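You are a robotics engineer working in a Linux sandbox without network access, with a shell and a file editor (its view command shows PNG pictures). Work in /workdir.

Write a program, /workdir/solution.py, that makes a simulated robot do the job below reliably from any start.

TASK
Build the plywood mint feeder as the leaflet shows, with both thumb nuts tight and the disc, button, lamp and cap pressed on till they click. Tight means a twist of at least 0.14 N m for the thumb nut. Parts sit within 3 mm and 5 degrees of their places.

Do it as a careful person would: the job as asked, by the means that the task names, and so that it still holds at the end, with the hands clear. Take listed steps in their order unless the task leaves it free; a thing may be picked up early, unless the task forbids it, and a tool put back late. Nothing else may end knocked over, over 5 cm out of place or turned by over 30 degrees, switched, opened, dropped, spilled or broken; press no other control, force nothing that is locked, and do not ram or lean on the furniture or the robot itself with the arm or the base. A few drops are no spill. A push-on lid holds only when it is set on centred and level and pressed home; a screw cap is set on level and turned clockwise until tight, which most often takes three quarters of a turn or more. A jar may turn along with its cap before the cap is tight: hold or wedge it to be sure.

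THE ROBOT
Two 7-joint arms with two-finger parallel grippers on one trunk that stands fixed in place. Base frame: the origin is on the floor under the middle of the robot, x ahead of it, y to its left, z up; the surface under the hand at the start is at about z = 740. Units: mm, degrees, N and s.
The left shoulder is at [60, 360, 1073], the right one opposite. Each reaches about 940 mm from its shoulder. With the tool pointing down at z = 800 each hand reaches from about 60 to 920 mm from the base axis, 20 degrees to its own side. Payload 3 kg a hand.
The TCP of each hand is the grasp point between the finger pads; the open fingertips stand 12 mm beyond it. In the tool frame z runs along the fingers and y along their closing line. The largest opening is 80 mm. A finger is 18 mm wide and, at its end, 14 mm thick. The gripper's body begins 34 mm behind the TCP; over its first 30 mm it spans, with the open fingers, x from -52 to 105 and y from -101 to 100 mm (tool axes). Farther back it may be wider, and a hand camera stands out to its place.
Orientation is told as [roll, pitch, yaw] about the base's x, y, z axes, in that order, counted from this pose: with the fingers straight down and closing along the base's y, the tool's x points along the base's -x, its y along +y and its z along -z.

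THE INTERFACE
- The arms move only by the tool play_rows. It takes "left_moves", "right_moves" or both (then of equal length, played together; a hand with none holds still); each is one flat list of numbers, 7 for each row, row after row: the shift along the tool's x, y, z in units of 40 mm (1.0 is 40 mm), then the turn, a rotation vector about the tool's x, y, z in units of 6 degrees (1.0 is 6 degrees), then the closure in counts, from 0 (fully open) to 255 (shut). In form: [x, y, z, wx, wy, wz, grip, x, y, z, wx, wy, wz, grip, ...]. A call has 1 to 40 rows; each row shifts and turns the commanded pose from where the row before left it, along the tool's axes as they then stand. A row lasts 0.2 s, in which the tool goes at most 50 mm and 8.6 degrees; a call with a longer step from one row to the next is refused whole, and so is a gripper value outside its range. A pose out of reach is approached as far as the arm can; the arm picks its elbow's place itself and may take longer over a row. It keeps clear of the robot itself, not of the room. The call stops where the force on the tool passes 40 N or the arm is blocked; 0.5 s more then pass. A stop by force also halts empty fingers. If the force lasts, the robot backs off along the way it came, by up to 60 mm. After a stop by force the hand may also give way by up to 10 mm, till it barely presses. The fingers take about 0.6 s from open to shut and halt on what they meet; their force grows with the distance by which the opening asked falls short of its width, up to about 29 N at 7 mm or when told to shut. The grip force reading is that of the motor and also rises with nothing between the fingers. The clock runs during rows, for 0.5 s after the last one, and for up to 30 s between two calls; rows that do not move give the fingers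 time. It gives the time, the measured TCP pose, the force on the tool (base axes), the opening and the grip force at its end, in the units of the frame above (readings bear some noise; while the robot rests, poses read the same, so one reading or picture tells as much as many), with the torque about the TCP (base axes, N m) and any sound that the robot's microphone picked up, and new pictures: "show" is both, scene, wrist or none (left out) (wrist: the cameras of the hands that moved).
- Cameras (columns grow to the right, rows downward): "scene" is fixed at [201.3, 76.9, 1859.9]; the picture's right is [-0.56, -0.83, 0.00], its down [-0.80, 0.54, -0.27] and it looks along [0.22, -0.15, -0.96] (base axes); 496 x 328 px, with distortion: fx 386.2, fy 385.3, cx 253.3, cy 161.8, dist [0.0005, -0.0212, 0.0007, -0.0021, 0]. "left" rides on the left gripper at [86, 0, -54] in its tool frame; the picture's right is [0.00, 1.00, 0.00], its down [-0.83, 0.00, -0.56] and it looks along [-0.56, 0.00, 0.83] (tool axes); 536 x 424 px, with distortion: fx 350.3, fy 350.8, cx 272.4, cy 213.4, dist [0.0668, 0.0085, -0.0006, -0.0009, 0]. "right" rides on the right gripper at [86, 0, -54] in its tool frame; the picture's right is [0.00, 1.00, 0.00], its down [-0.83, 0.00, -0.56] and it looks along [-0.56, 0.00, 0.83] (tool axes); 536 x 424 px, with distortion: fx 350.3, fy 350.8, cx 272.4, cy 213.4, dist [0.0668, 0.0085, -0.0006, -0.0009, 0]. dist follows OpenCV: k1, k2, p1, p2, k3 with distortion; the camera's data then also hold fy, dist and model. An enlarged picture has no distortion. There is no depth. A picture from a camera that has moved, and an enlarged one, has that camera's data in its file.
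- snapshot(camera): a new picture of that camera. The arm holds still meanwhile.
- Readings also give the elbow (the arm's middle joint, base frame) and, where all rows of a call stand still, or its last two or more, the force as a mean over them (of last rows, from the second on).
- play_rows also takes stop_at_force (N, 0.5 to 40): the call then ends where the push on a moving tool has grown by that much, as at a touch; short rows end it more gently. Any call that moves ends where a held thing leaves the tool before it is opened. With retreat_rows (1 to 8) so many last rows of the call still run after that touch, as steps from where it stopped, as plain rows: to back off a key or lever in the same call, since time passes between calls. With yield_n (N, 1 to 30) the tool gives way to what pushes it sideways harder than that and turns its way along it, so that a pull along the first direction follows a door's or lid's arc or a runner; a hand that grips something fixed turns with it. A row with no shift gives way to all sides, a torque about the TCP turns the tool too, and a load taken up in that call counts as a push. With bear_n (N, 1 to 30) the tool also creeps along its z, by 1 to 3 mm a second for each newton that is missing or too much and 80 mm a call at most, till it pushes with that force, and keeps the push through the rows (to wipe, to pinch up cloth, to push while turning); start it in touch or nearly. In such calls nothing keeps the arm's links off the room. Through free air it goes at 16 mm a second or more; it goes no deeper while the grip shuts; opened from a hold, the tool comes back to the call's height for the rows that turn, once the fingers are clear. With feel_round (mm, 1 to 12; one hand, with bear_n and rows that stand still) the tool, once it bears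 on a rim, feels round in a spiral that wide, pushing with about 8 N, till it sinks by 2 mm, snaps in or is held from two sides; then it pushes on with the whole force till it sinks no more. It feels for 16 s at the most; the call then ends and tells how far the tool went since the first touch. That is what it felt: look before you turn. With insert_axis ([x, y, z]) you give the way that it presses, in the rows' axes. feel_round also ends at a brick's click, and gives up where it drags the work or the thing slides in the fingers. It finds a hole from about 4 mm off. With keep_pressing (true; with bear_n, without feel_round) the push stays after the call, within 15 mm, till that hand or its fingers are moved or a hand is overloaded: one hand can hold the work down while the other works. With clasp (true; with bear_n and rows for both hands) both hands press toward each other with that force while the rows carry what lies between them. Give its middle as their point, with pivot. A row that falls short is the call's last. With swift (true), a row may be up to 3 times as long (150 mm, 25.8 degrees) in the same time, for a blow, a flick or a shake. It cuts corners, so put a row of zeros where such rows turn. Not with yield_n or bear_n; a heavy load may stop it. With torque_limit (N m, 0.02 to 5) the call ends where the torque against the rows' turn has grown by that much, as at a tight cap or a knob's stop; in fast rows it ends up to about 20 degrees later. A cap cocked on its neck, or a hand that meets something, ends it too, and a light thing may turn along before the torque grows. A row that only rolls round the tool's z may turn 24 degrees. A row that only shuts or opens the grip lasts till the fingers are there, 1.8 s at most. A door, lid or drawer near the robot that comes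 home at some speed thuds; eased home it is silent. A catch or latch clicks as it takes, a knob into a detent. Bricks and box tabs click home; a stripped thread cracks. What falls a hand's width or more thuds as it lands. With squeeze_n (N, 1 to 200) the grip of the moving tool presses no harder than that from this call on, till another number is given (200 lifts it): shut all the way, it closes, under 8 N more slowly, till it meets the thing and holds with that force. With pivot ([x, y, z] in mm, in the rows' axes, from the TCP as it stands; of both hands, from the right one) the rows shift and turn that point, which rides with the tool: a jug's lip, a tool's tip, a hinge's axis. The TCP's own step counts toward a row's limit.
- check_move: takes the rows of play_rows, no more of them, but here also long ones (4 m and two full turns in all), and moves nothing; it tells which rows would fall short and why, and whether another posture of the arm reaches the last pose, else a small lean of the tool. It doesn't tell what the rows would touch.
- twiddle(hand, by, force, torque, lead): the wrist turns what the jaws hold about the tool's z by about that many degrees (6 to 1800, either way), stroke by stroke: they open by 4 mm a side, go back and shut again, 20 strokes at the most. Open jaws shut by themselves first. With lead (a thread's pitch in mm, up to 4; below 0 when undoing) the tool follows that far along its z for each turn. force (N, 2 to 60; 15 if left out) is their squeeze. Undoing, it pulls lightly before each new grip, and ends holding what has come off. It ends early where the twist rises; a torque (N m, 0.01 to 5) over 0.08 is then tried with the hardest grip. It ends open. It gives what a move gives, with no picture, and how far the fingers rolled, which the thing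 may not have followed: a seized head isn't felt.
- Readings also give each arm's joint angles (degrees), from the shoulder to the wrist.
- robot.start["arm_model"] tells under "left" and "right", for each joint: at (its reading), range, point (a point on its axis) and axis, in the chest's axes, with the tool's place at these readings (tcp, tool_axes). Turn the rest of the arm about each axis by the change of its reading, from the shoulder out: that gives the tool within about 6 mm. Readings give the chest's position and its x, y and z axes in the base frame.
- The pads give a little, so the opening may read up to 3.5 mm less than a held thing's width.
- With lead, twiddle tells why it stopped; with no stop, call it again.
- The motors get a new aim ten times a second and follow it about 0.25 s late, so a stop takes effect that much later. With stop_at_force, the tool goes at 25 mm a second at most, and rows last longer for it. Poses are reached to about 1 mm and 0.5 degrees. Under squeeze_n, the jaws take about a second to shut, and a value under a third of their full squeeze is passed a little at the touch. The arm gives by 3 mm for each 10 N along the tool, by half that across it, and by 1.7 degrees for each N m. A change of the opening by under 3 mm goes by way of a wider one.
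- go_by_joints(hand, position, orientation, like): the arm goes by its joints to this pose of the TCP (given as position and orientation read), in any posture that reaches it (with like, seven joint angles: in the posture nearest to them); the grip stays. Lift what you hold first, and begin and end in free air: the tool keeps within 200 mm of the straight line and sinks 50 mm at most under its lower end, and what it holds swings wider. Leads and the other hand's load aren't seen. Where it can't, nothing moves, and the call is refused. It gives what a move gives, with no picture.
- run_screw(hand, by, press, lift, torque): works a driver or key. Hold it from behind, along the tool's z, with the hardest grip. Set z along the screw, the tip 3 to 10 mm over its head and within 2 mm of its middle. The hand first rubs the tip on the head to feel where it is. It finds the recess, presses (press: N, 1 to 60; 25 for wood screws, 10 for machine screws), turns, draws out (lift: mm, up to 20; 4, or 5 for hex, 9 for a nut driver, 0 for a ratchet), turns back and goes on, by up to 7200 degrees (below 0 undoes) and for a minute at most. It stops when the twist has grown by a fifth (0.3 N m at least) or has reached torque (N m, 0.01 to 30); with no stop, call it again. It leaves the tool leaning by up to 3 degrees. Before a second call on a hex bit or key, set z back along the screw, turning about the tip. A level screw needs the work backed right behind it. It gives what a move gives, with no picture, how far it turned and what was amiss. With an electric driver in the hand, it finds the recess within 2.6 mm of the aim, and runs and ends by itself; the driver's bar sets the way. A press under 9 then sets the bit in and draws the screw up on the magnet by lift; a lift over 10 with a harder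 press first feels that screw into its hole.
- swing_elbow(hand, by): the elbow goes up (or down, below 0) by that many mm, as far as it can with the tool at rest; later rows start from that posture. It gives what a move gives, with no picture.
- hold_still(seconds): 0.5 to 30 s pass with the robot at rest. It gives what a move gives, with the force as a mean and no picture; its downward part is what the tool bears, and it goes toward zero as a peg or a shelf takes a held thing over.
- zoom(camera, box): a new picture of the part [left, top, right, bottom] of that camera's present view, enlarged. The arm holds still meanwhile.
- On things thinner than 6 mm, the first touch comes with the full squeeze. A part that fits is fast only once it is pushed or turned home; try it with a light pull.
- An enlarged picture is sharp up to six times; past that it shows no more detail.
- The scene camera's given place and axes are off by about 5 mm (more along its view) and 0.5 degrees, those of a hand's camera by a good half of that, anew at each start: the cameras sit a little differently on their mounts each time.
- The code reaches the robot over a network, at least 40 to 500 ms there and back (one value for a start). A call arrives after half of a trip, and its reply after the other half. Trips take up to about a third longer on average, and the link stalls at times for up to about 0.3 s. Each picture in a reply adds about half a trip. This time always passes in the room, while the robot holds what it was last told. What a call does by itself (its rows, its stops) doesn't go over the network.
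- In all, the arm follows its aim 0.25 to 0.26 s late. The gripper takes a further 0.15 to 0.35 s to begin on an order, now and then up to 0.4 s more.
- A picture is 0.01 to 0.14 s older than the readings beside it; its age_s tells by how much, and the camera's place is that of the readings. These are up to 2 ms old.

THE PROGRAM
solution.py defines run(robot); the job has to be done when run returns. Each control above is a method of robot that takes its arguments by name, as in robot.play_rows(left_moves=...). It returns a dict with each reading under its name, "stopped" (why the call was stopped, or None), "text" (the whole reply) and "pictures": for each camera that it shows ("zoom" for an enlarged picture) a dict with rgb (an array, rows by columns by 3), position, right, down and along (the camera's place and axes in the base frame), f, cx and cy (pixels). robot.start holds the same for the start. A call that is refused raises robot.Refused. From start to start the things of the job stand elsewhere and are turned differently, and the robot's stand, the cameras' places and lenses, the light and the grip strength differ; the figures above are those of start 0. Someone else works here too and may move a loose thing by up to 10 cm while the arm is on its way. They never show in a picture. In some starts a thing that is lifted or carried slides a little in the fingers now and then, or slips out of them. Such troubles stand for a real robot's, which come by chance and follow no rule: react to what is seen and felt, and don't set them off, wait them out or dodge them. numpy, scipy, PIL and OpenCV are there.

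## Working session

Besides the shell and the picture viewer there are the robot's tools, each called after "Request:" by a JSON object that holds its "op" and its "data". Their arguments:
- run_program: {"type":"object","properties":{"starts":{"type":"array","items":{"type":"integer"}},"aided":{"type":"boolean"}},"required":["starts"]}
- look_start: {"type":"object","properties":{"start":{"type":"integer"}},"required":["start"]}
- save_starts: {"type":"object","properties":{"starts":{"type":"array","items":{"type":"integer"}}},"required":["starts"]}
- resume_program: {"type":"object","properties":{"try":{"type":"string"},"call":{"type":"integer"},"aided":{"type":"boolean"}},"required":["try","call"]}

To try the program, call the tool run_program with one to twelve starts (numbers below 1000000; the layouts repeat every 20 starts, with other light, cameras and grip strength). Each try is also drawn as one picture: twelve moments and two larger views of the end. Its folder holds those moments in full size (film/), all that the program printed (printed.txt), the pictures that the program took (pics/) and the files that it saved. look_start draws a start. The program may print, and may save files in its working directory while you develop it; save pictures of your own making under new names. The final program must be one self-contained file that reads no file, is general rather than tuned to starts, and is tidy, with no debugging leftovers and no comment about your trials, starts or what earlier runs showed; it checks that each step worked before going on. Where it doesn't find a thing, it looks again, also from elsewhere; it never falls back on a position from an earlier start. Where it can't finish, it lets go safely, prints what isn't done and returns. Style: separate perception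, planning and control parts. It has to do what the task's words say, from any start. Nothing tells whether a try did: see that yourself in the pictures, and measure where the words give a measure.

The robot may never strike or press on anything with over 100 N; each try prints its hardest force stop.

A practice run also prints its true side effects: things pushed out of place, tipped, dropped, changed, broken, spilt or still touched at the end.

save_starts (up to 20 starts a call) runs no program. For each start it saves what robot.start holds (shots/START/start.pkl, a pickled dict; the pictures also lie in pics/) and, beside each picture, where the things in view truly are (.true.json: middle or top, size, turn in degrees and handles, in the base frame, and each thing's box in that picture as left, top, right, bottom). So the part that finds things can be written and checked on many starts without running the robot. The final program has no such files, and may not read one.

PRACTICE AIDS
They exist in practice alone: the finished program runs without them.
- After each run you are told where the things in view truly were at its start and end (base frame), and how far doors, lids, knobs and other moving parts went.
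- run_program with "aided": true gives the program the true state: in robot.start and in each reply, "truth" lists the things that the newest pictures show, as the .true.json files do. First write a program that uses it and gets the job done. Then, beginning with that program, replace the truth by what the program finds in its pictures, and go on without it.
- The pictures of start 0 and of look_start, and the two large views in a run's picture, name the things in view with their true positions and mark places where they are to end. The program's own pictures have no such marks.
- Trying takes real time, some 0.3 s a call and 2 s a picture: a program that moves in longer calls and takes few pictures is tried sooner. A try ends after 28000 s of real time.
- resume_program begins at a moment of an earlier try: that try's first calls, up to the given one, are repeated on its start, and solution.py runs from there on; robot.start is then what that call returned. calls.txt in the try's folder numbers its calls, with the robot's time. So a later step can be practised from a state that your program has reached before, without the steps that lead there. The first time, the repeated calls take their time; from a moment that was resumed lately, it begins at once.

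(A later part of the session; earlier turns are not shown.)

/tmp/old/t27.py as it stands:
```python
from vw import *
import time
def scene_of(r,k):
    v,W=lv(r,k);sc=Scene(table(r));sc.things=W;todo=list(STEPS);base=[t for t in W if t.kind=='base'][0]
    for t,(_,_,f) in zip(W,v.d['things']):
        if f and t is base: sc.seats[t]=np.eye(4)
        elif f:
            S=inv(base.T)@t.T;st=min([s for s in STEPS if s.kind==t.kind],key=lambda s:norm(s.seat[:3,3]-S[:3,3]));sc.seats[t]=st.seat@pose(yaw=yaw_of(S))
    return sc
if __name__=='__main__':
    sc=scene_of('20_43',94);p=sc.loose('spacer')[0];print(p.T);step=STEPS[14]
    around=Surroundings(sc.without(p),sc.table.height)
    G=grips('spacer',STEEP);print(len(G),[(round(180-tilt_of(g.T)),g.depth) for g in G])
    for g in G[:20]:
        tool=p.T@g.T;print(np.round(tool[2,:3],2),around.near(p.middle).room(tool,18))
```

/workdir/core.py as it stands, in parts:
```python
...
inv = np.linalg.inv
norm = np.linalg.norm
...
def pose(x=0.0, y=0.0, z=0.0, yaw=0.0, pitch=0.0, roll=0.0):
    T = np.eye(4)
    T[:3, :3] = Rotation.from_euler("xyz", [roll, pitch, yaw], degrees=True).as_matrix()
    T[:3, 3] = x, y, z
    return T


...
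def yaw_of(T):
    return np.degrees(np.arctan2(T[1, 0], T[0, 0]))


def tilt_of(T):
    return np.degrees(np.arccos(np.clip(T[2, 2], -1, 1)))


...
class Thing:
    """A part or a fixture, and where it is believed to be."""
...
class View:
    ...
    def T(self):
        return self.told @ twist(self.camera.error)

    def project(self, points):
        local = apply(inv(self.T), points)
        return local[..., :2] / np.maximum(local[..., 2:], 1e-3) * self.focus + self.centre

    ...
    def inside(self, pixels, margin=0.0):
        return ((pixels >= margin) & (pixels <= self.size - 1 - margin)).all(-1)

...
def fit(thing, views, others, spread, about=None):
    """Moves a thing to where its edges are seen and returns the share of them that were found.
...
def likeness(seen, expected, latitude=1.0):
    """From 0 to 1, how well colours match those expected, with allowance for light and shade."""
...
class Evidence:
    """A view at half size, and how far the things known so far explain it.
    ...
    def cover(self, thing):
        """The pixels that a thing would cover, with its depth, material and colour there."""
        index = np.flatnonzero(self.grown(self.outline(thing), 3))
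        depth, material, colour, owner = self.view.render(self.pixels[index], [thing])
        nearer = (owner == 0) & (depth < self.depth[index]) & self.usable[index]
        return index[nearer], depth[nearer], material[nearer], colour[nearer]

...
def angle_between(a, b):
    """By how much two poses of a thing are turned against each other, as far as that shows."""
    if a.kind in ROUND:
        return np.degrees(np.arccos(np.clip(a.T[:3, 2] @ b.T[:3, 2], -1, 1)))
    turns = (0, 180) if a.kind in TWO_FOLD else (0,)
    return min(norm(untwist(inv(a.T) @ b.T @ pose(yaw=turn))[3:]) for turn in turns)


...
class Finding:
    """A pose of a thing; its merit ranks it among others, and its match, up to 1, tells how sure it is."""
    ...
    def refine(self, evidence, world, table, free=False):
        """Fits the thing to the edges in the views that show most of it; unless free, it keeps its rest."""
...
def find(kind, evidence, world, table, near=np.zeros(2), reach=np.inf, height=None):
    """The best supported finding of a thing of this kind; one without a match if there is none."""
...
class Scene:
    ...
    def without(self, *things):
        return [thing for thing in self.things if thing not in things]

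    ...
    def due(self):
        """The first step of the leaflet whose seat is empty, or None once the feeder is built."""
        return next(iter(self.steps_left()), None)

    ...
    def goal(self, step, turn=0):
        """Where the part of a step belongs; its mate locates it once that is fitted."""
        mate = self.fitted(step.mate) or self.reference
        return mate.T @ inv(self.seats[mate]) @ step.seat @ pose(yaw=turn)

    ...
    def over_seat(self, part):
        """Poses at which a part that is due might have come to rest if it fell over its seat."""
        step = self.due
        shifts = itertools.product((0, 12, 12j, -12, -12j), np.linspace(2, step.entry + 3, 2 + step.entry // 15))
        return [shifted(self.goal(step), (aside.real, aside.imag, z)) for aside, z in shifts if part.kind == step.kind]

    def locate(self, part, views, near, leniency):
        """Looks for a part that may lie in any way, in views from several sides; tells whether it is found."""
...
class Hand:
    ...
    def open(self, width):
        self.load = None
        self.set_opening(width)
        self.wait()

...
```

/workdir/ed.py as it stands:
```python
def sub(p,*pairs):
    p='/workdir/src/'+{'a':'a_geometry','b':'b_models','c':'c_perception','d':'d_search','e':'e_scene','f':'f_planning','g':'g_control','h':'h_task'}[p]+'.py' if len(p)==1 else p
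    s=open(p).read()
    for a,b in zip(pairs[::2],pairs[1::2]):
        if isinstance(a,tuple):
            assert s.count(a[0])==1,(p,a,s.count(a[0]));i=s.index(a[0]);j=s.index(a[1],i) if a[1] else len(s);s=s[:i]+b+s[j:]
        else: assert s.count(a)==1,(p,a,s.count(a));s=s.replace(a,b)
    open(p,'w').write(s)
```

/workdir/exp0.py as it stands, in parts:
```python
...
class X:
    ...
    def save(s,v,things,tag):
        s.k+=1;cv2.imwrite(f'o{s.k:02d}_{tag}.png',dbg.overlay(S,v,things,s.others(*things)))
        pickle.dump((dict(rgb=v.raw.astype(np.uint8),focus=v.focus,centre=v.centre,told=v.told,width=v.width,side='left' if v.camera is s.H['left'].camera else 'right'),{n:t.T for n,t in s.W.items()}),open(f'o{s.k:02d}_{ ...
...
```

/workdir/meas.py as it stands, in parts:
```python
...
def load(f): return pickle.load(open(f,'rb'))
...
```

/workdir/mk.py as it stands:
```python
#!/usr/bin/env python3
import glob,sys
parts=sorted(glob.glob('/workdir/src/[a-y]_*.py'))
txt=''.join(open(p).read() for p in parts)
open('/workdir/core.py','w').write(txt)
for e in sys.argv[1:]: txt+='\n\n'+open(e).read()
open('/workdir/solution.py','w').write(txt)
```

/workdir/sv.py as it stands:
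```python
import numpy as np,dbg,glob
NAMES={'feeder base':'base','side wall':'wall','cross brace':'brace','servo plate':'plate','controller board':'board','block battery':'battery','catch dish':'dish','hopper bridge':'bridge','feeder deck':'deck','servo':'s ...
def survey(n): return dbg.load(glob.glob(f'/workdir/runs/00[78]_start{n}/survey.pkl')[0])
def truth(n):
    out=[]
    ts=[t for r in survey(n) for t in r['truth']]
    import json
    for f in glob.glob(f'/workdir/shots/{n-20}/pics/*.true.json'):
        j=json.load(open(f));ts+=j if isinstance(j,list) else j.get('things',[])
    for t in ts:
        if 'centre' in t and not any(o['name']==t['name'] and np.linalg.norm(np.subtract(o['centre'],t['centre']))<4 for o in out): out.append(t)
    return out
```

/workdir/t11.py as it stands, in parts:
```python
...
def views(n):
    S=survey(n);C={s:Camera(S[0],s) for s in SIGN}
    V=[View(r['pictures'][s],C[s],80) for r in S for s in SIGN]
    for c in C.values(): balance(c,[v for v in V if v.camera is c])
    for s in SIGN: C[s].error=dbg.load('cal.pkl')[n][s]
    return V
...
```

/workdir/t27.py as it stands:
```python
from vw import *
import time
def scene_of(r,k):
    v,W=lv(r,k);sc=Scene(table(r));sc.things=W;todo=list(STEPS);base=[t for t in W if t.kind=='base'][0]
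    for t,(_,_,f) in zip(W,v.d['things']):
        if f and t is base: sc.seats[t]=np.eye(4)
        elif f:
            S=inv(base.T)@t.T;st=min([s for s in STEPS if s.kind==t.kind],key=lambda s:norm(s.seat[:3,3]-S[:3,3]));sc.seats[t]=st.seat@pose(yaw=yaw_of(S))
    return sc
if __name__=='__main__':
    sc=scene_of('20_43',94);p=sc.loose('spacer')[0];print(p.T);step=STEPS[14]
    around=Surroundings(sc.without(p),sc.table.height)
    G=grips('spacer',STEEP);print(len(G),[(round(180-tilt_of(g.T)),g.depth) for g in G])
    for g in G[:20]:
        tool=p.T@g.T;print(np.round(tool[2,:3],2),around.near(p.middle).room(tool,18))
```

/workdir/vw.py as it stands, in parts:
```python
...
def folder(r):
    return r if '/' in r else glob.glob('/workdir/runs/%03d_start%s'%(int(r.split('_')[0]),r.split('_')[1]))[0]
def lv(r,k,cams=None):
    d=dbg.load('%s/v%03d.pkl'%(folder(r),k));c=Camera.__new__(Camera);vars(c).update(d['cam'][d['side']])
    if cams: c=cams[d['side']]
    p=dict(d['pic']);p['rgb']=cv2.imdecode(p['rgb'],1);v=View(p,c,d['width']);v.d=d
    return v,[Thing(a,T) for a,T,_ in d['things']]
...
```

```bash
cd /workdir && cat > t66.py <<'E'
from t27 import *
import re
np.set_printoptions(precision=1,suppress=True)
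kinds=sys.argv[1].split(',')
for r in sys.argv[2:]:
    L=open(folder(r)+'/log.txt').read().split('\n')
    for l in L:
        if 'TRIPLE' not in l: continue
        w=l.split();kind=w[1];at=np.array(w[2:5],float);ks=list(map(int,w[5:]))
        sc=scene_of(r,ks[-1]);V=[lv(r,k)[0] for k in ks]
        for mode in ('neg','pos'):
            if mode=='pos':
                kind=w[1];p=min([t for t in sc.seats if t.kind==kind],key=lambda t:norm(t.T[:3,3]-at));del sc.seats[p];world=sc.without(p)
            else:
                if not sc.due: continue
                kind=sc.due.kind;p=Thing(kind,sc.goal(sc.due));world=sc.things
            if kind not in kinds: continue
            ev=[Evidence(v,world,sc.table,0) for v in V]
            G=[Thing(kind,T) for T in sc.over_seat(p)];q=[fit(g,V,world,(5,5,4,4,4,6)) for g in G];g=G[int(np.argmax(q))]
            f=Finding(g).refine(ev,world,sc.table,True)
            s=''
            if mode=='pos':
                for e in ev[:1]:
                    i,d,m,c=e.cover(f.thing);s='seen %s model %s like %.2f known %.2f'%(np.median(e.seen[i],0),np.median(c,0),likeness(e.seen[i],c).mean(),e.known[i].mean())
            print(r,ks[0],mode,kind,'q %.2f edges %.2f gain %.0f merit %.2f match %.2f'%(max(q),f.edges,f.gain,f.merit,f.match),(f.thing.middle-p.middle),round(tilt_of(f.thing.T)),s,flush=True)
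E
(python3 t66.py button,lamp,spacer,tube 30_126 30_129 > o1.txt 2>&1 &) ; timeout 560 python3 t66.py button,lamp,spacer,tube 30_132 30_137 > o2.txt 2>&1; sleep 5; cat o1.txt o2.txt | sort -k4,4 -k3,3
```

```text
30_126 91 neg button q 0.31 edges 0.30 gain -449 merit -2.71 match 0.00 [-0.2 -1.4  0.4] 6 
30_129 98 neg button q 0.31 edges 0.33 gain -385 merit -2.77 match 0.00 [-2.2  0.3 -3.4] 11 
30_132 89 neg button q 0.30 edges 0.36 gain -353 merit -3.08 match 0.00 [ 0.   6.1 -2.6] 4 
30_137 94 neg button q 0.29 edges 0.31 gain -363 merit -2.47 match 0.00 [ 2.   4.8 -1.9] 9 
30_126 98 pos button q 0.90 edges 0.86 gain -41 merit -1.39 match 0.00 [-0.1  0.1  1.1] 1 seen [133.5  47.1  39.3] model [133.  48.  41.] like 0.71 known 0.68
30_129 105 pos button q 0.90 edges 0.88 gain 28 merit 0.97 match 0.33 [-0.4  0.1  1.4] 1 seen [133.6  43.4  34.8] model [133.  48.  41.] like 0.65 known 0.66
30_132 96 pos button q 0.95 edges 0.92 gain -9 merit -0.35 match 0.00 [-0.1 -0.2  0.5] 1 seen [135.2  48.3  40.6] model [133.  48.  41.] like 0.71 known 0.68
30_137 101 pos button q 0.90 edges 0.90 gain -39 merit -1.43 match 0.00 [ 0.3 -0.1  1.3] 1 seen [136.9  39.9  31.4] model [133.  48.  41.] like 0.49 known 0.63
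30_126 98 neg lamp q 0.34 edges 0.36 gain -458 merit -3.57 match 0.00 [0.2 0.3 4. ] 11 
30_129 105 neg lamp q 0.28 edges 0.29 gain -531 merit -2.91 match 0.00 [-1.7 -0.   6.4] 1 
30_132 96 neg lamp q 0.34 edges 0.35 gain -442 merit -3.36 match 0.00 [-0.8  0.1  3.8] 9 
30_137 101 neg lamp q 0.32 edges 0.28 gain -463 merit -2.54 match 0.00 [-0.8 -1.2  5. ] 6 
30_126 107 pos lamp q 0.94 edges 0.83 gain 79 merit 2.57 match 0.55 [ 0.  -0.3  1.5] 8 seen [48.7 99.5 53.8] model [ 47.8 102.6  55.8] like 0.74 known 0.61
30_129 112 pos lamp q 0.91 edges 0.88 gain 94 merit 3.37 match 0.64 [-0.2  0.2  1.5] 3 seen [ 49.7 101.2  56. ] model [ 48.  102.9  56. ] like 0.74 known 0.60
30_132 103 pos lamp q 0.95 edges 0.94 gain 80 merit 3.39 match 0.66 [-0.3 -0.2  1.4] 1 seen [ 49.7 100.4  55.6] model [ 48. 103.  56.] like 0.74 known 0.61
30_137 108 pos lamp q 0.92 edges 0.92 gain 73 merit 2.91 match 0.60 [-0.3  0.3  1.8] 2 seen [47.4 96.9 51.1] model [ 48. 103.  56.] like 0.74 known 0.61
30_126 114 neg spacer q 0.27 edges 0.29 gain -588 merit -3.53 match 0.00 [ 6.5  6.1 16.3] 1 
30_126 121 neg spacer q 0.32 edges 0.30 gain -198 merit -1.91 match 0.00 [ 8.8 13.7 40.2] 3 
30_129 119 neg spacer q 0.25 edges 0.22 gain -616 merit -2.39 match 0.00 [-2.4  4.  25.9] 1 
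30_129 126 neg spacer q 0.33 edges 0.27 gain -319 merit -2.10 match 0.00 [0.8 4.1 3.1] 1 
30_132 110 neg spacer q 0.30 edges 0.25 gain -627 merit -2.88 match 0.00 [-1.   7.1 27.2] 1 
30_132 117 neg spacer q 0.37 edges 0.31 gain -340 merit -2.82 match 0.00 [ 1.1 -3.9  3.7] 1 
30_137 115 neg spacer q 0.29 edges 0.30 gain -543 merit -3.43 match 0.00 [-3.2  5.6 16.6] 2 
30_137 122 neg spacer q 0.32 edges 0.36 gain -289 merit -3.12 match 0.00 [ 2.4 -2.9  0.8] 5 
30_126 121 pos spacer q 0.67 edges 0.61 gain -136 merit -3.42 match 0.00 [-0.3 -0.6  0.5] 2 seen [42.2 36.1 29.1] model [21.  21.5 22.5] like 0.36 known 0.87
30_126 128 pos spacer q 0.78 edges 0.76 gain -109 merit -3.91 match 0.00 [ 0.6 -0.2  0.2] 2 seen [40.9 35.  26.6] model [21.  21.5 22.5] like 0.36 known 0.59
30_129 126 pos spacer q 0.66 edges 0.64 gain -143 merit -3.83 match 0.00 [1.  0.4 0.5] 2 seen [39.9 33.7 27.1] model [21.7 22.2 23.2] like 0.29 known 0.74
30_129 133 pos spacer q 0.63 edges 0.62 gain -135 merit -3.35 match 0.00 [-0.3 -0.3  0.7] 2 seen [38.6 32.7 25.3] model [21.  21.5 22.5] like 0.29 known 0.57
30_132 117 pos spacer q 0.76 edges 0.73 gain -113 merit -3.95 match 0.00 [-0.5  0.1  0.3] 2 seen [39.7 34.3 28.4] model [21.1 21.6 22.6] like 0.37 known 0.71
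30_132 124 pos spacer q 0.76 edges 0.69 gain -106 merit -3.34 match 0.00 [-0.2 -0.5  0.4] 1 seen [41.2 36.5 28.8] model [21.4 21.9 22.9] like 0.39 known 0.60
30_137 122 pos spacer q 0.73 edges 0.69 gain -125 merit -3.93 match 0.00 [-0.3 -0.3  0.7] 2 seen [40.2 34.8 27.5] model [21.2 21.7 22.8] like 0.33 known 0.70
30_137 129 pos spacer q 0.78 edges 0.72 gain -125 merit -4.08 match 0.00 [-0.6 -0.   0.5] 1 seen [38.  32.4 25.2] model [21.  21.5 22.5] like 0.32 known 0.56
30_126 149 neg tube q 0.16 edges 0.16 gain -2849 merit -3.20 match 0.00 [-2.   1.2 -6. ] 7 
30_129 154 neg tube q 0.14 edges 0.10 gain -3203 merit -1.97 match 0.00 [-1.4 -1.8  0.7] 9 
30_132 145 neg tube q 0.15 edges 0.16 gain -2750 merit -3.14 match 0.00 [-0.6  1.1 -2.6] 3 
30_137 150 neg tube q 0.16 edges 0.15 gain -2834 merit -3.11 match 0.00 [-0.7  0.2 -1.2] 7 
30_126 156 pos tube q 0.90 edges 0.88 gain 166 merit 2.79 match 0.40 [0.2 0.2 0.1] 0 seen [110.  103.   91.5] model [82.  88.6 93.5] like 0.63 known 0.53
30_129 161 pos tube q 0.86 edges 0.86 gain 342 merit 5.37 match 0.54 [-0.2  0.1  0.4] 0 seen [109.1 103.3  92.8] model [82.  88.6 93.5] like 0.66 known 0.44
30_132 157 pos tube q 0.88 edges 0.87 gain 266 merit 4.49 match 0.51 [-0.3 -0.   0.3] 0 seen [106.9 101.8  91.4] model [82.  88.6 93.5] like 0.66 known 0.43
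30_137 157 pos tube q 0.90 edges 0.89 gain 62 merit 1.06 match 0.25 [ 0.2 -0.4  0.2] 0 seen [112.2 105.5  92.6] model [82.  88.6 93.5] like 0.61 known 0.57
```

```bash
cd /workdir && K=dish,battery,board,wall,brace,plate,servo,deck,disc,bridge,nut,cap; (python3 t66.py $K 30_126 30_129 > o1.txt 2>&1 &) ; timeout 560 python3 t66.py $K 30_132 30_137 > o2.txt 2>&1; sleep 8; cat o1.txt o2.txt | awk '{k=$4" "$3; a[k]=a[k]" "$6} END{for(k in a) print k, a[k]}' | sort
```

```text
battery neg  0.33 0.34 0.32 0.34
battery pos  0.79 0.70 0.81 0.79
board neg  0.06 0.08 0.07 0.08
board pos  0.85 0.86 0.82 0.86
brace neg  0.31 0.29 0.25 0.33 0.33 0.32 0.33 0.32
brace pos  0.85 0.81 0.86 0.84 0.89 0.80 0.90 0.81
bridge neg  0.25 0.19 0.19 0.21
bridge pos  0.79 0.84 0.76 0.86
cap neg  0.11 0.13 0.17 0.13
cap pos  0.90 0.87 0.88 0.85
deck neg  0.13 0.12 0.13 0.13
deck pos  0.90 0.91 0.89 0.90
disc neg  0.15 0.12 0.12 0.12
disc pos  0.83 0.91 0.82 0.86
dish pos  0.79 0.82 0.72 0.75
nut neg  0.25 0.45 0.30 0.22 0.21 0.34 0.26 0.41
nut pos  0.84 0.83 0.83 0.80 0.84 0.86 0.87 0.84
plate neg  0.24 0.23 0.22 0.22
plate pos  0.86 0.85 0.79 0.88
servo neg  0.39 0.38 0.33 0.49
servo pos  0.87 0.89 0.85 0.84
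wall neg  0.14 0.20 0.12 0.23 0.10 0.19 0.15 0.28
wall pos  0.84 0.84 0.91 0.91 0.88 0.83 0.86 0.77
```

```bash
cd /workdir && python3 - <<'E'
from ed import sub
sub('d','''    plain = find(kind, evidence, world, table, near, reach)
    starts =''','''    guessed = [Finding(Thing(kind, T)) for T in guesses]
    for finding in guessed:
        finding.match = fit(finding.thing, [e.view for e in evidence], world, (5, 5, 4, 4, 4, 6))
    guessed.sort(key=lambda finding: -finding.match)
    if guessed and len(evidence) > 2 and guessed[0].match > UNMISTAKABLE:
        return guessed[0]
    plain = find(kind, evidence, world, table, near, reach)
    starts =''',
'''    guessed = [Thing(kind, T) for T in guesses]
    guessed.sort(key=lambda thing: -fit(thing, [e.view for e in evidence], world, (5, 5, 4, 4, 4, 6)))
    short += map(Finding, guessed[:2])
    best = max((finding.refine(evidence, world, table, True) for finding in short),
''','''    best = max((finding.refine(evidence, world, table, True) for finding in short + guessed[:2]),
''',
'''# ======================================================================================


def likeness(''','''# ======================================================================================

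# The share of a thing's edges that proves it to be there, whatever its colours, if it shows from three sides.
UNMISTAKABLE = 0.6


def likeness(''')
sub('e','''        part.T = found.thing.T if sure else part.T
        return sure
''','''        if sure:
            part.T = found.thing.T
            self.count_if_seated(part)
        return sure

    def count_if_seated(self, part):
        """Counts a part that is due as fitted if it has dropped into a seat in which it only has to rest."""
        step = self.due
        if step and step.kind == part.kind and step.end == "rest":
            turn = min(step.turns, key=lambda turn: abs(yaw_of(inv(self.goal(step, turn)) @ part.T)))
            seated = Thing(part.kind, self.goal(step, turn))
            off = part.middle - seated.middle
            if norm(off[:2]) < 2 and abs(off[2]) < 1.2 and angle_between(part, seated) < 3:
                part.T, self.seats[part] = seated.T, step.seat @ pose(yaw=turn)
''')
E
python3 mk.py; cat > t67.py <<'E'
from t27 import *
for r in sys.argv[1:]:
    L=open(folder(r)+'/log.txt').read().split('\n');out=[]
    for l in L:
        if 'TRIPLE' not in l: continue
        w=l.split();kind=w[1];at=np.array(w[2:5],float);ks=list(map(int,w[5:]))
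        sc=scene_of(r,ks[-1]);V=[lv(r,k)[0] for k in ks]
        p=min([t for t in sc.seats if t.kind==kind],key=lambda t:norm(t.T[:3,3]-at));del sc.seats[p];near=p.middle;p.T=np.eye(4)
        ok=sc.locate(p,V,near,0.0);out.append('%s %s%s %.1f'%(kind,'ok' if ok else 'MISS','+seated' if p in sc.seats else '',norm(p.middle-near)))
    print(r,'; '.join(out),flush=True)
E
(python3 t67.py 30_126 30_129 > o1.txt 2>&1 &) ; timeout 560 python3 t67.py 30_132 30_137 > o2.txt 2>&1; sleep 5; cat o1.txt o2.txt
```

```text
30_126 dish ok+seated 0.2; battery ok+seated 1.1; board ok+seated 0.4; wall ok+seated 0.6; wall ok+seated 0.5; brace ok+seated 0.6; brace ok+seated 0.4; plate ok+seated 0.2; servo ok+seated 0.7; deck ok+seated 0.0; button ok 1.7; lamp ok 1.9; disc ok 0.5; spacer ok+seated 0.7; spacer ok+seated 0.1; bridge ok+seated 0.1; nut ok 1.3; nut ok 0.4; tube ok+seated 0.4; cap ok 1.9
30_129 dish ok+seated 0.4; battery ok+seated 0.3; board ok+seated 0.2; wall ok+seated 0.2; wall ok+seated 1.0; brace ok+seated 1.0; brace ok+seated 0.4; plate ok+seated 0.3; servo ok+seated 1.3; deck ok+seated 0.4; button ok 1.7; lamp ok 1.6; disc ok 0.3; spacer ok+seated 0.5; spacer ok+seated 0.3; bridge ok+seated 0.7; nut ok 1.1; nut ok 0.6; tube ok+seated 0.3; cap ok 1.5
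30_132 dish ok+seated 0.9; battery ok+seated 1.3; board ok+seated 0.8; wall ok+seated 0.4; wall ok+seated 0.5; brace ok+seated 0.5; brace ok+seated 0.8; plate ok+seated 0.2; servo ok+seated 1.1; deck ok+seated 0.0; button ok 0.8; lamp ok 1.6; disc ok 0.4; spacer ok+seated 0.6; spacer ok+seated 0.7; bridge ok+seated 0.5; nut ok 0.7; nut ok 0.8; tube ok+seated 0.6; cap ok 1.3
30_137 dish ok+seated 0.8; battery ok+seated 0.8; board ok+seated 0.4; wall ok+seated 0.4; wall ok+seated 0.6; brace ok+seated 0.6; brace ok+seated 0.7; plate ok+seated 1.1; servo ok+seated 1.7; deck ok+seated 0.2; button ok 1.4; lamp ok 1.8; disc ok 0.6; spacer ok+seated 0.7; spacer ok 1.3; bridge ok+seated 0.9; nut ok 0.2; nut ok 0.5; tube ok+seated 0.6; cap ok 1.6
```

```bash
cd /workdir && ls runs | grep -E "start(18|38|58|78)$"; python3 - <<'E'
import json,glob
for f in glob.glob('shots/18/pics/*.true.json'):
    d=json.load(open(f))
    L=d if isinstance(d,list) else d.get('things',d)
    for t in L:
        if any(k in t['name'] for k in ('spacer','lamp','button','servo','holder')): print(f[-22:],t)
E
```

```text
008_start38
cs/000_scene.true.json {'name': 'servo plate', 'centre': [460.0, 305.0, 759.0], 'size': [124.0, 42.0, 6.0], 'yaw': -90.0, 'tilt': 0, 'foot_top_z': [756.0, 762.0], 'box': [101, 146, 141, 164]}
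cs/000_scene.true.json {'name': 'servo', 'centre': [629.0, -240.0, 766.0], 'size': [54.0, 20.0, 53.0], 'yaw': 25.0, 'tilt': 0, 'foot_top_z': [740.0, 793.0], 'box': [333, 93, 349, 116]}
cs/000_scene.true.json {'name': 'spacer', 'centre': [599.0, -156.0, 752.0], 'size': [13.0, 13.0, 25.0], 'yaw': -2.0, 'tilt': 0, 'foot_top_z': [740.0, 765.0], 'box': [303, 111, 310, 120]}
cs/000_scene.true.json {'name': 'spacer', 'centre': [513.0, -301.0, 752.0], 'size': [13.0, 13.0, 25.0], 'yaw': 136.0, 'tilt': 0, 'foot_top_z': [740.0, 765.0], 'box': [362, 147, 367, 153]}
cs/000_scene.true.json {'name': 'start button', 'centre': [614.0, -396.0, 756.0], 'size': [20.0, 20.0, 32.0], 'yaw': 111.0, 'tilt': 0, 'foot_top_z': [740.0, 772.0]}
cs/000_right.true.json {'name': 'servo plate', 'centre': [460.0, 305.0, 759.0], 'size': [124.0, 42.0, 6.0], 'yaw': -90.0, 'tilt': 0, 'foot_top_z': [756.0, 762.0]}
cs/000_right.true.json {'name': 'servo', 'centre': [629.0, -240.0, 766.0], 'size': [54.0, 20.0, 53.0], 'yaw': 25.0, 'tilt': 0, 'foot_top_z': [740.0, 793.0], 'box': [297, 117, 342, 185]}
cs/000_right.true.json {'name': 'spacer', 'centre': [599.0, -156.0, 752.0], 'size': [13.0, 13.0, 25.0], 'yaw': -2.0, 'tilt': 0, 'foot_top_z': [740.0, 765.0], 'box': [413, 98, 441, 125]}
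cs/000_right.true.json {'name': 'spacer', 'centre': [513.0, -301.0, 752.0], 'size': [13.0, 13.0, 25.0], 'yaw': 136.0, 'tilt': 0, 'foot_top_z': [740.0, 765.0]}
cs/000_right.true.json {'name': 'start button', 'centre': [614.0, -396.0, 756.0], 'size': [20.0, 20.0, 32.0], 'yaw': 111.0, 'tilt': 0, 'foot_top_z': [740.0, 772.0], 'box': [112, 116, 145, 148]}
ics/000_left.true.json {'name': 'servo plate', 'centre': [460.0, 305.0, 759.0], 'size': [124.0, 42.0, 6.0], 'yaw': -90.0, 'tilt': 0, 'foot_top_z': [756.0, 762.0], 'box': [362, -5, 509, 54]}
ics/000_left.true.json {'name': 'servo', 'centre': [629.0, -240.0, 766.0], 'size': [54.0, 20.0, 53.0], 'yaw': 25.0, 'tilt': 0, 'foot_top_z': [740.0, 793.0]}
ics/000_left.true.json {'name': 'spacer', 'centre': [599.0, -156.0, 752.0], 'size': [13.0, 13.0, 25.0], 'yaw': -2.0, 'tilt': 0, 'foot_top_z': [740.0, 765.0], 'box': [-6, 150, 18, 170]}
ics/000_left.true.json {'name': 'spacer', 'centre': [513.0, -301.0, 752.0], 'size': [13.0, 13.0, 25.0], 'yaw': 136.0, 'tilt': 0, 'foot_top_z': [740.0, 765.0]}
ics/000_left.true.json {'name': 'start button', 'centre': [614.0, -396.0, 756.0], 'size': [20.0, 20.0, 32.0], 'yaw': 111.0, 'tilt': 0, 'foot_top_z': [740.0, 772.0]}
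```

Request:
{"op": "look_start", "data": {"start": 18}}

```text
clock: 0.0
left_position: [499.5, 153.4, 1087.3]
left_orientation: [0.0, 0.0, 0.0]
left_contact_force: [-0.2, -0.2, 0.2]
left_moment: [-0.01, 0.01, 0.0]
left_width: 80.0
left_gripper_force: 0.0
left_joint angles: [17.6, -11.3, 7.2, 128.8, 1.6, 62.4, 23.9]
left_elbow: [71.6, 342.0, 1398.7]
right_position: [584.8, -278.1, 984.3]
right_orientation: [0.0, 0.0, 0.0]
right_contact_force: [0.1, 0.2, -0.3]
right_moment: [0.02, 0.03, 0.01]
right_width: 80.0
right_gripper_force: 0.0
right_joint angles: [5.4, 3.3, 3.5, 128.1, -0.3, 48.6, 9.0]
right_elbow: [159.1, -345.9, 1383.7]
chest position: [-0.1, 0.0, 1072.9]
chest axes: [[1.0, 0.0, 0.0], [0.0, 1.0, 0.0], [0.0, 0.0, 1.0]]
pictures: runs/031_start18/pics/000_scene.png, runs/031_start18/pics/000_right.png, runs/031_start18/pics/000_left.png
```

```bash
cd /workdir && cat t11.py | head -30; python3 - <<'E'
from t11 import *
from PIL import Image
V=views(38);P=np.array([513.,-301,765]);ims=[]
for v in V:
    u=v.project(P)
    if v.inside(u,50):
        im=np.clip(v.raw*1.5,0,255).astype(np.uint8);x,y=map(int,u)
        ims.append(cv2.resize(im[max(0,y-70):y+70,max(0,x-70):x+70],(560,560),interpolation=cv2.INTER_CUBIC))
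Image.fromarray(np.hstack(ims[:3])).save('v/a.png');print(len(ims))
E
```

```text
import os;os.environ['OMP_NUM_THREADS']=os.environ['OPENBLAS_NUM_THREADS']='1'
from core import *
from sv import *
import sys,time,pickle,core
cv2.setNumThreads(1)
def views(n):
    S=survey(n);C={s:Camera(S[0],s) for s in SIGN}
    V=[View(r['pictures'][s],C[s],80) for r in S for s in SIGN]
    for c in C.values(): balance(c,[v for v in V if v.camera is c])
    for s in SIGN: C[s].error=dbg.load('cal.pkl')[n][s]
    return V
def short(t): return '%d/%d'%(tilt_of(t.T),t.T[2,3]-740+.5)
if __name__=='__main__':
  for n in map(int,sys.argv[1:]):
    V=views(n);t0=time.time();S=Scene(Table(V,740.));T=truth(n);out=[];M={};f0=core.find
    def spy(*a,**k): r=f0(*a,**k);M[r.thing]=r.match;return r
    core.find=spy;cl=[]
    S.take_stock(V,lambda p:cl.append(p) or []);core.find=f0
    for t in S.things:
        k=t.kind;s=M.get(t,1)
        tt=[(norm(np.array(o['centre'])-t.middle),o) for o in T if NAMES.get(o['name'])==k];d,o=min(tt,key=lambda a:a[0]) if tt else (-1,None)
        dy=0 if o is None or k in ROUND or tilt_of(t.T)>5 else wrap(yaw_of(t.T)-o['yaw'],180 if k in TWO_FOLD else 360)
        if len(sys.argv)==2: print('%-10s'%k,t.T[:3,3].round(0),short(t),'err %.0f %.0f'%(d,dy),'%.2f'%s)
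        elif (d>4 and k!='nut') or abs(dy)>8 or s<.5 or tilt_of(t.T)>5 or (k in ROUND and t.T[2,3]>741): out.append('%s %s e%.0f y%.0f q%.2f'%(k,short(t),d,dy,s))
    print(n,'%.0fs'%(time.time()-t0),'closer',len(cl),'missing',S.missing(),'; '.join(out),flush=True);pickle.dump([(t.kind,t.T) for t in S.things],open(f'v/w{n}.pkl','wb'))
    if len(sys.argv)==2: dbg.sheet([dbg.overlay(core,v,S.things) for v in V],4,'v/a.png')
2
```

View /workdir/v/a.png

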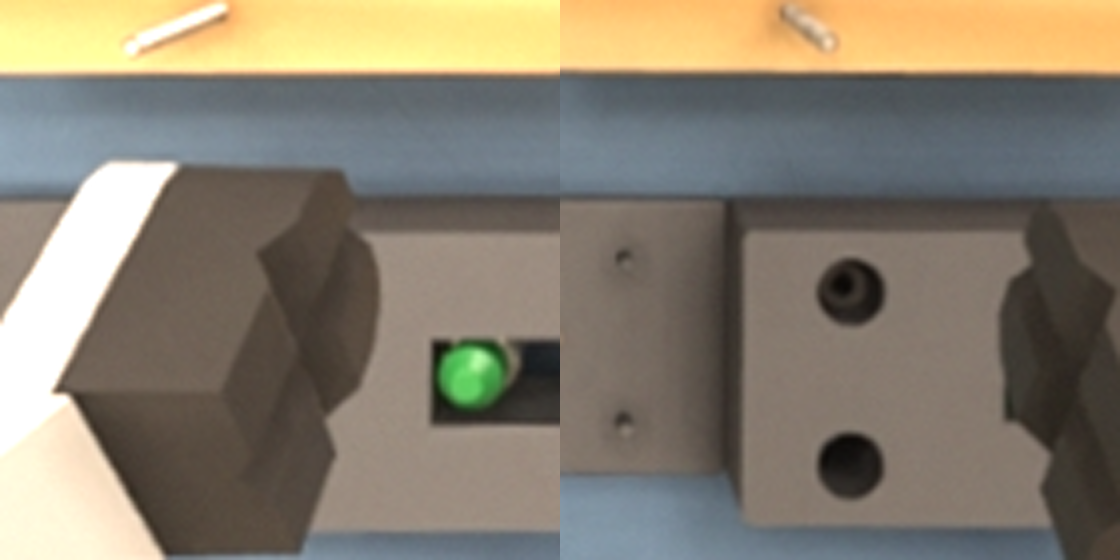

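```bash
cd /workdir && rm -rf bak/src_032 && cp -r src bak/src_032 && python3 mk.py dev.py && python3 -c "import solution"
```

```text
(no output)
```

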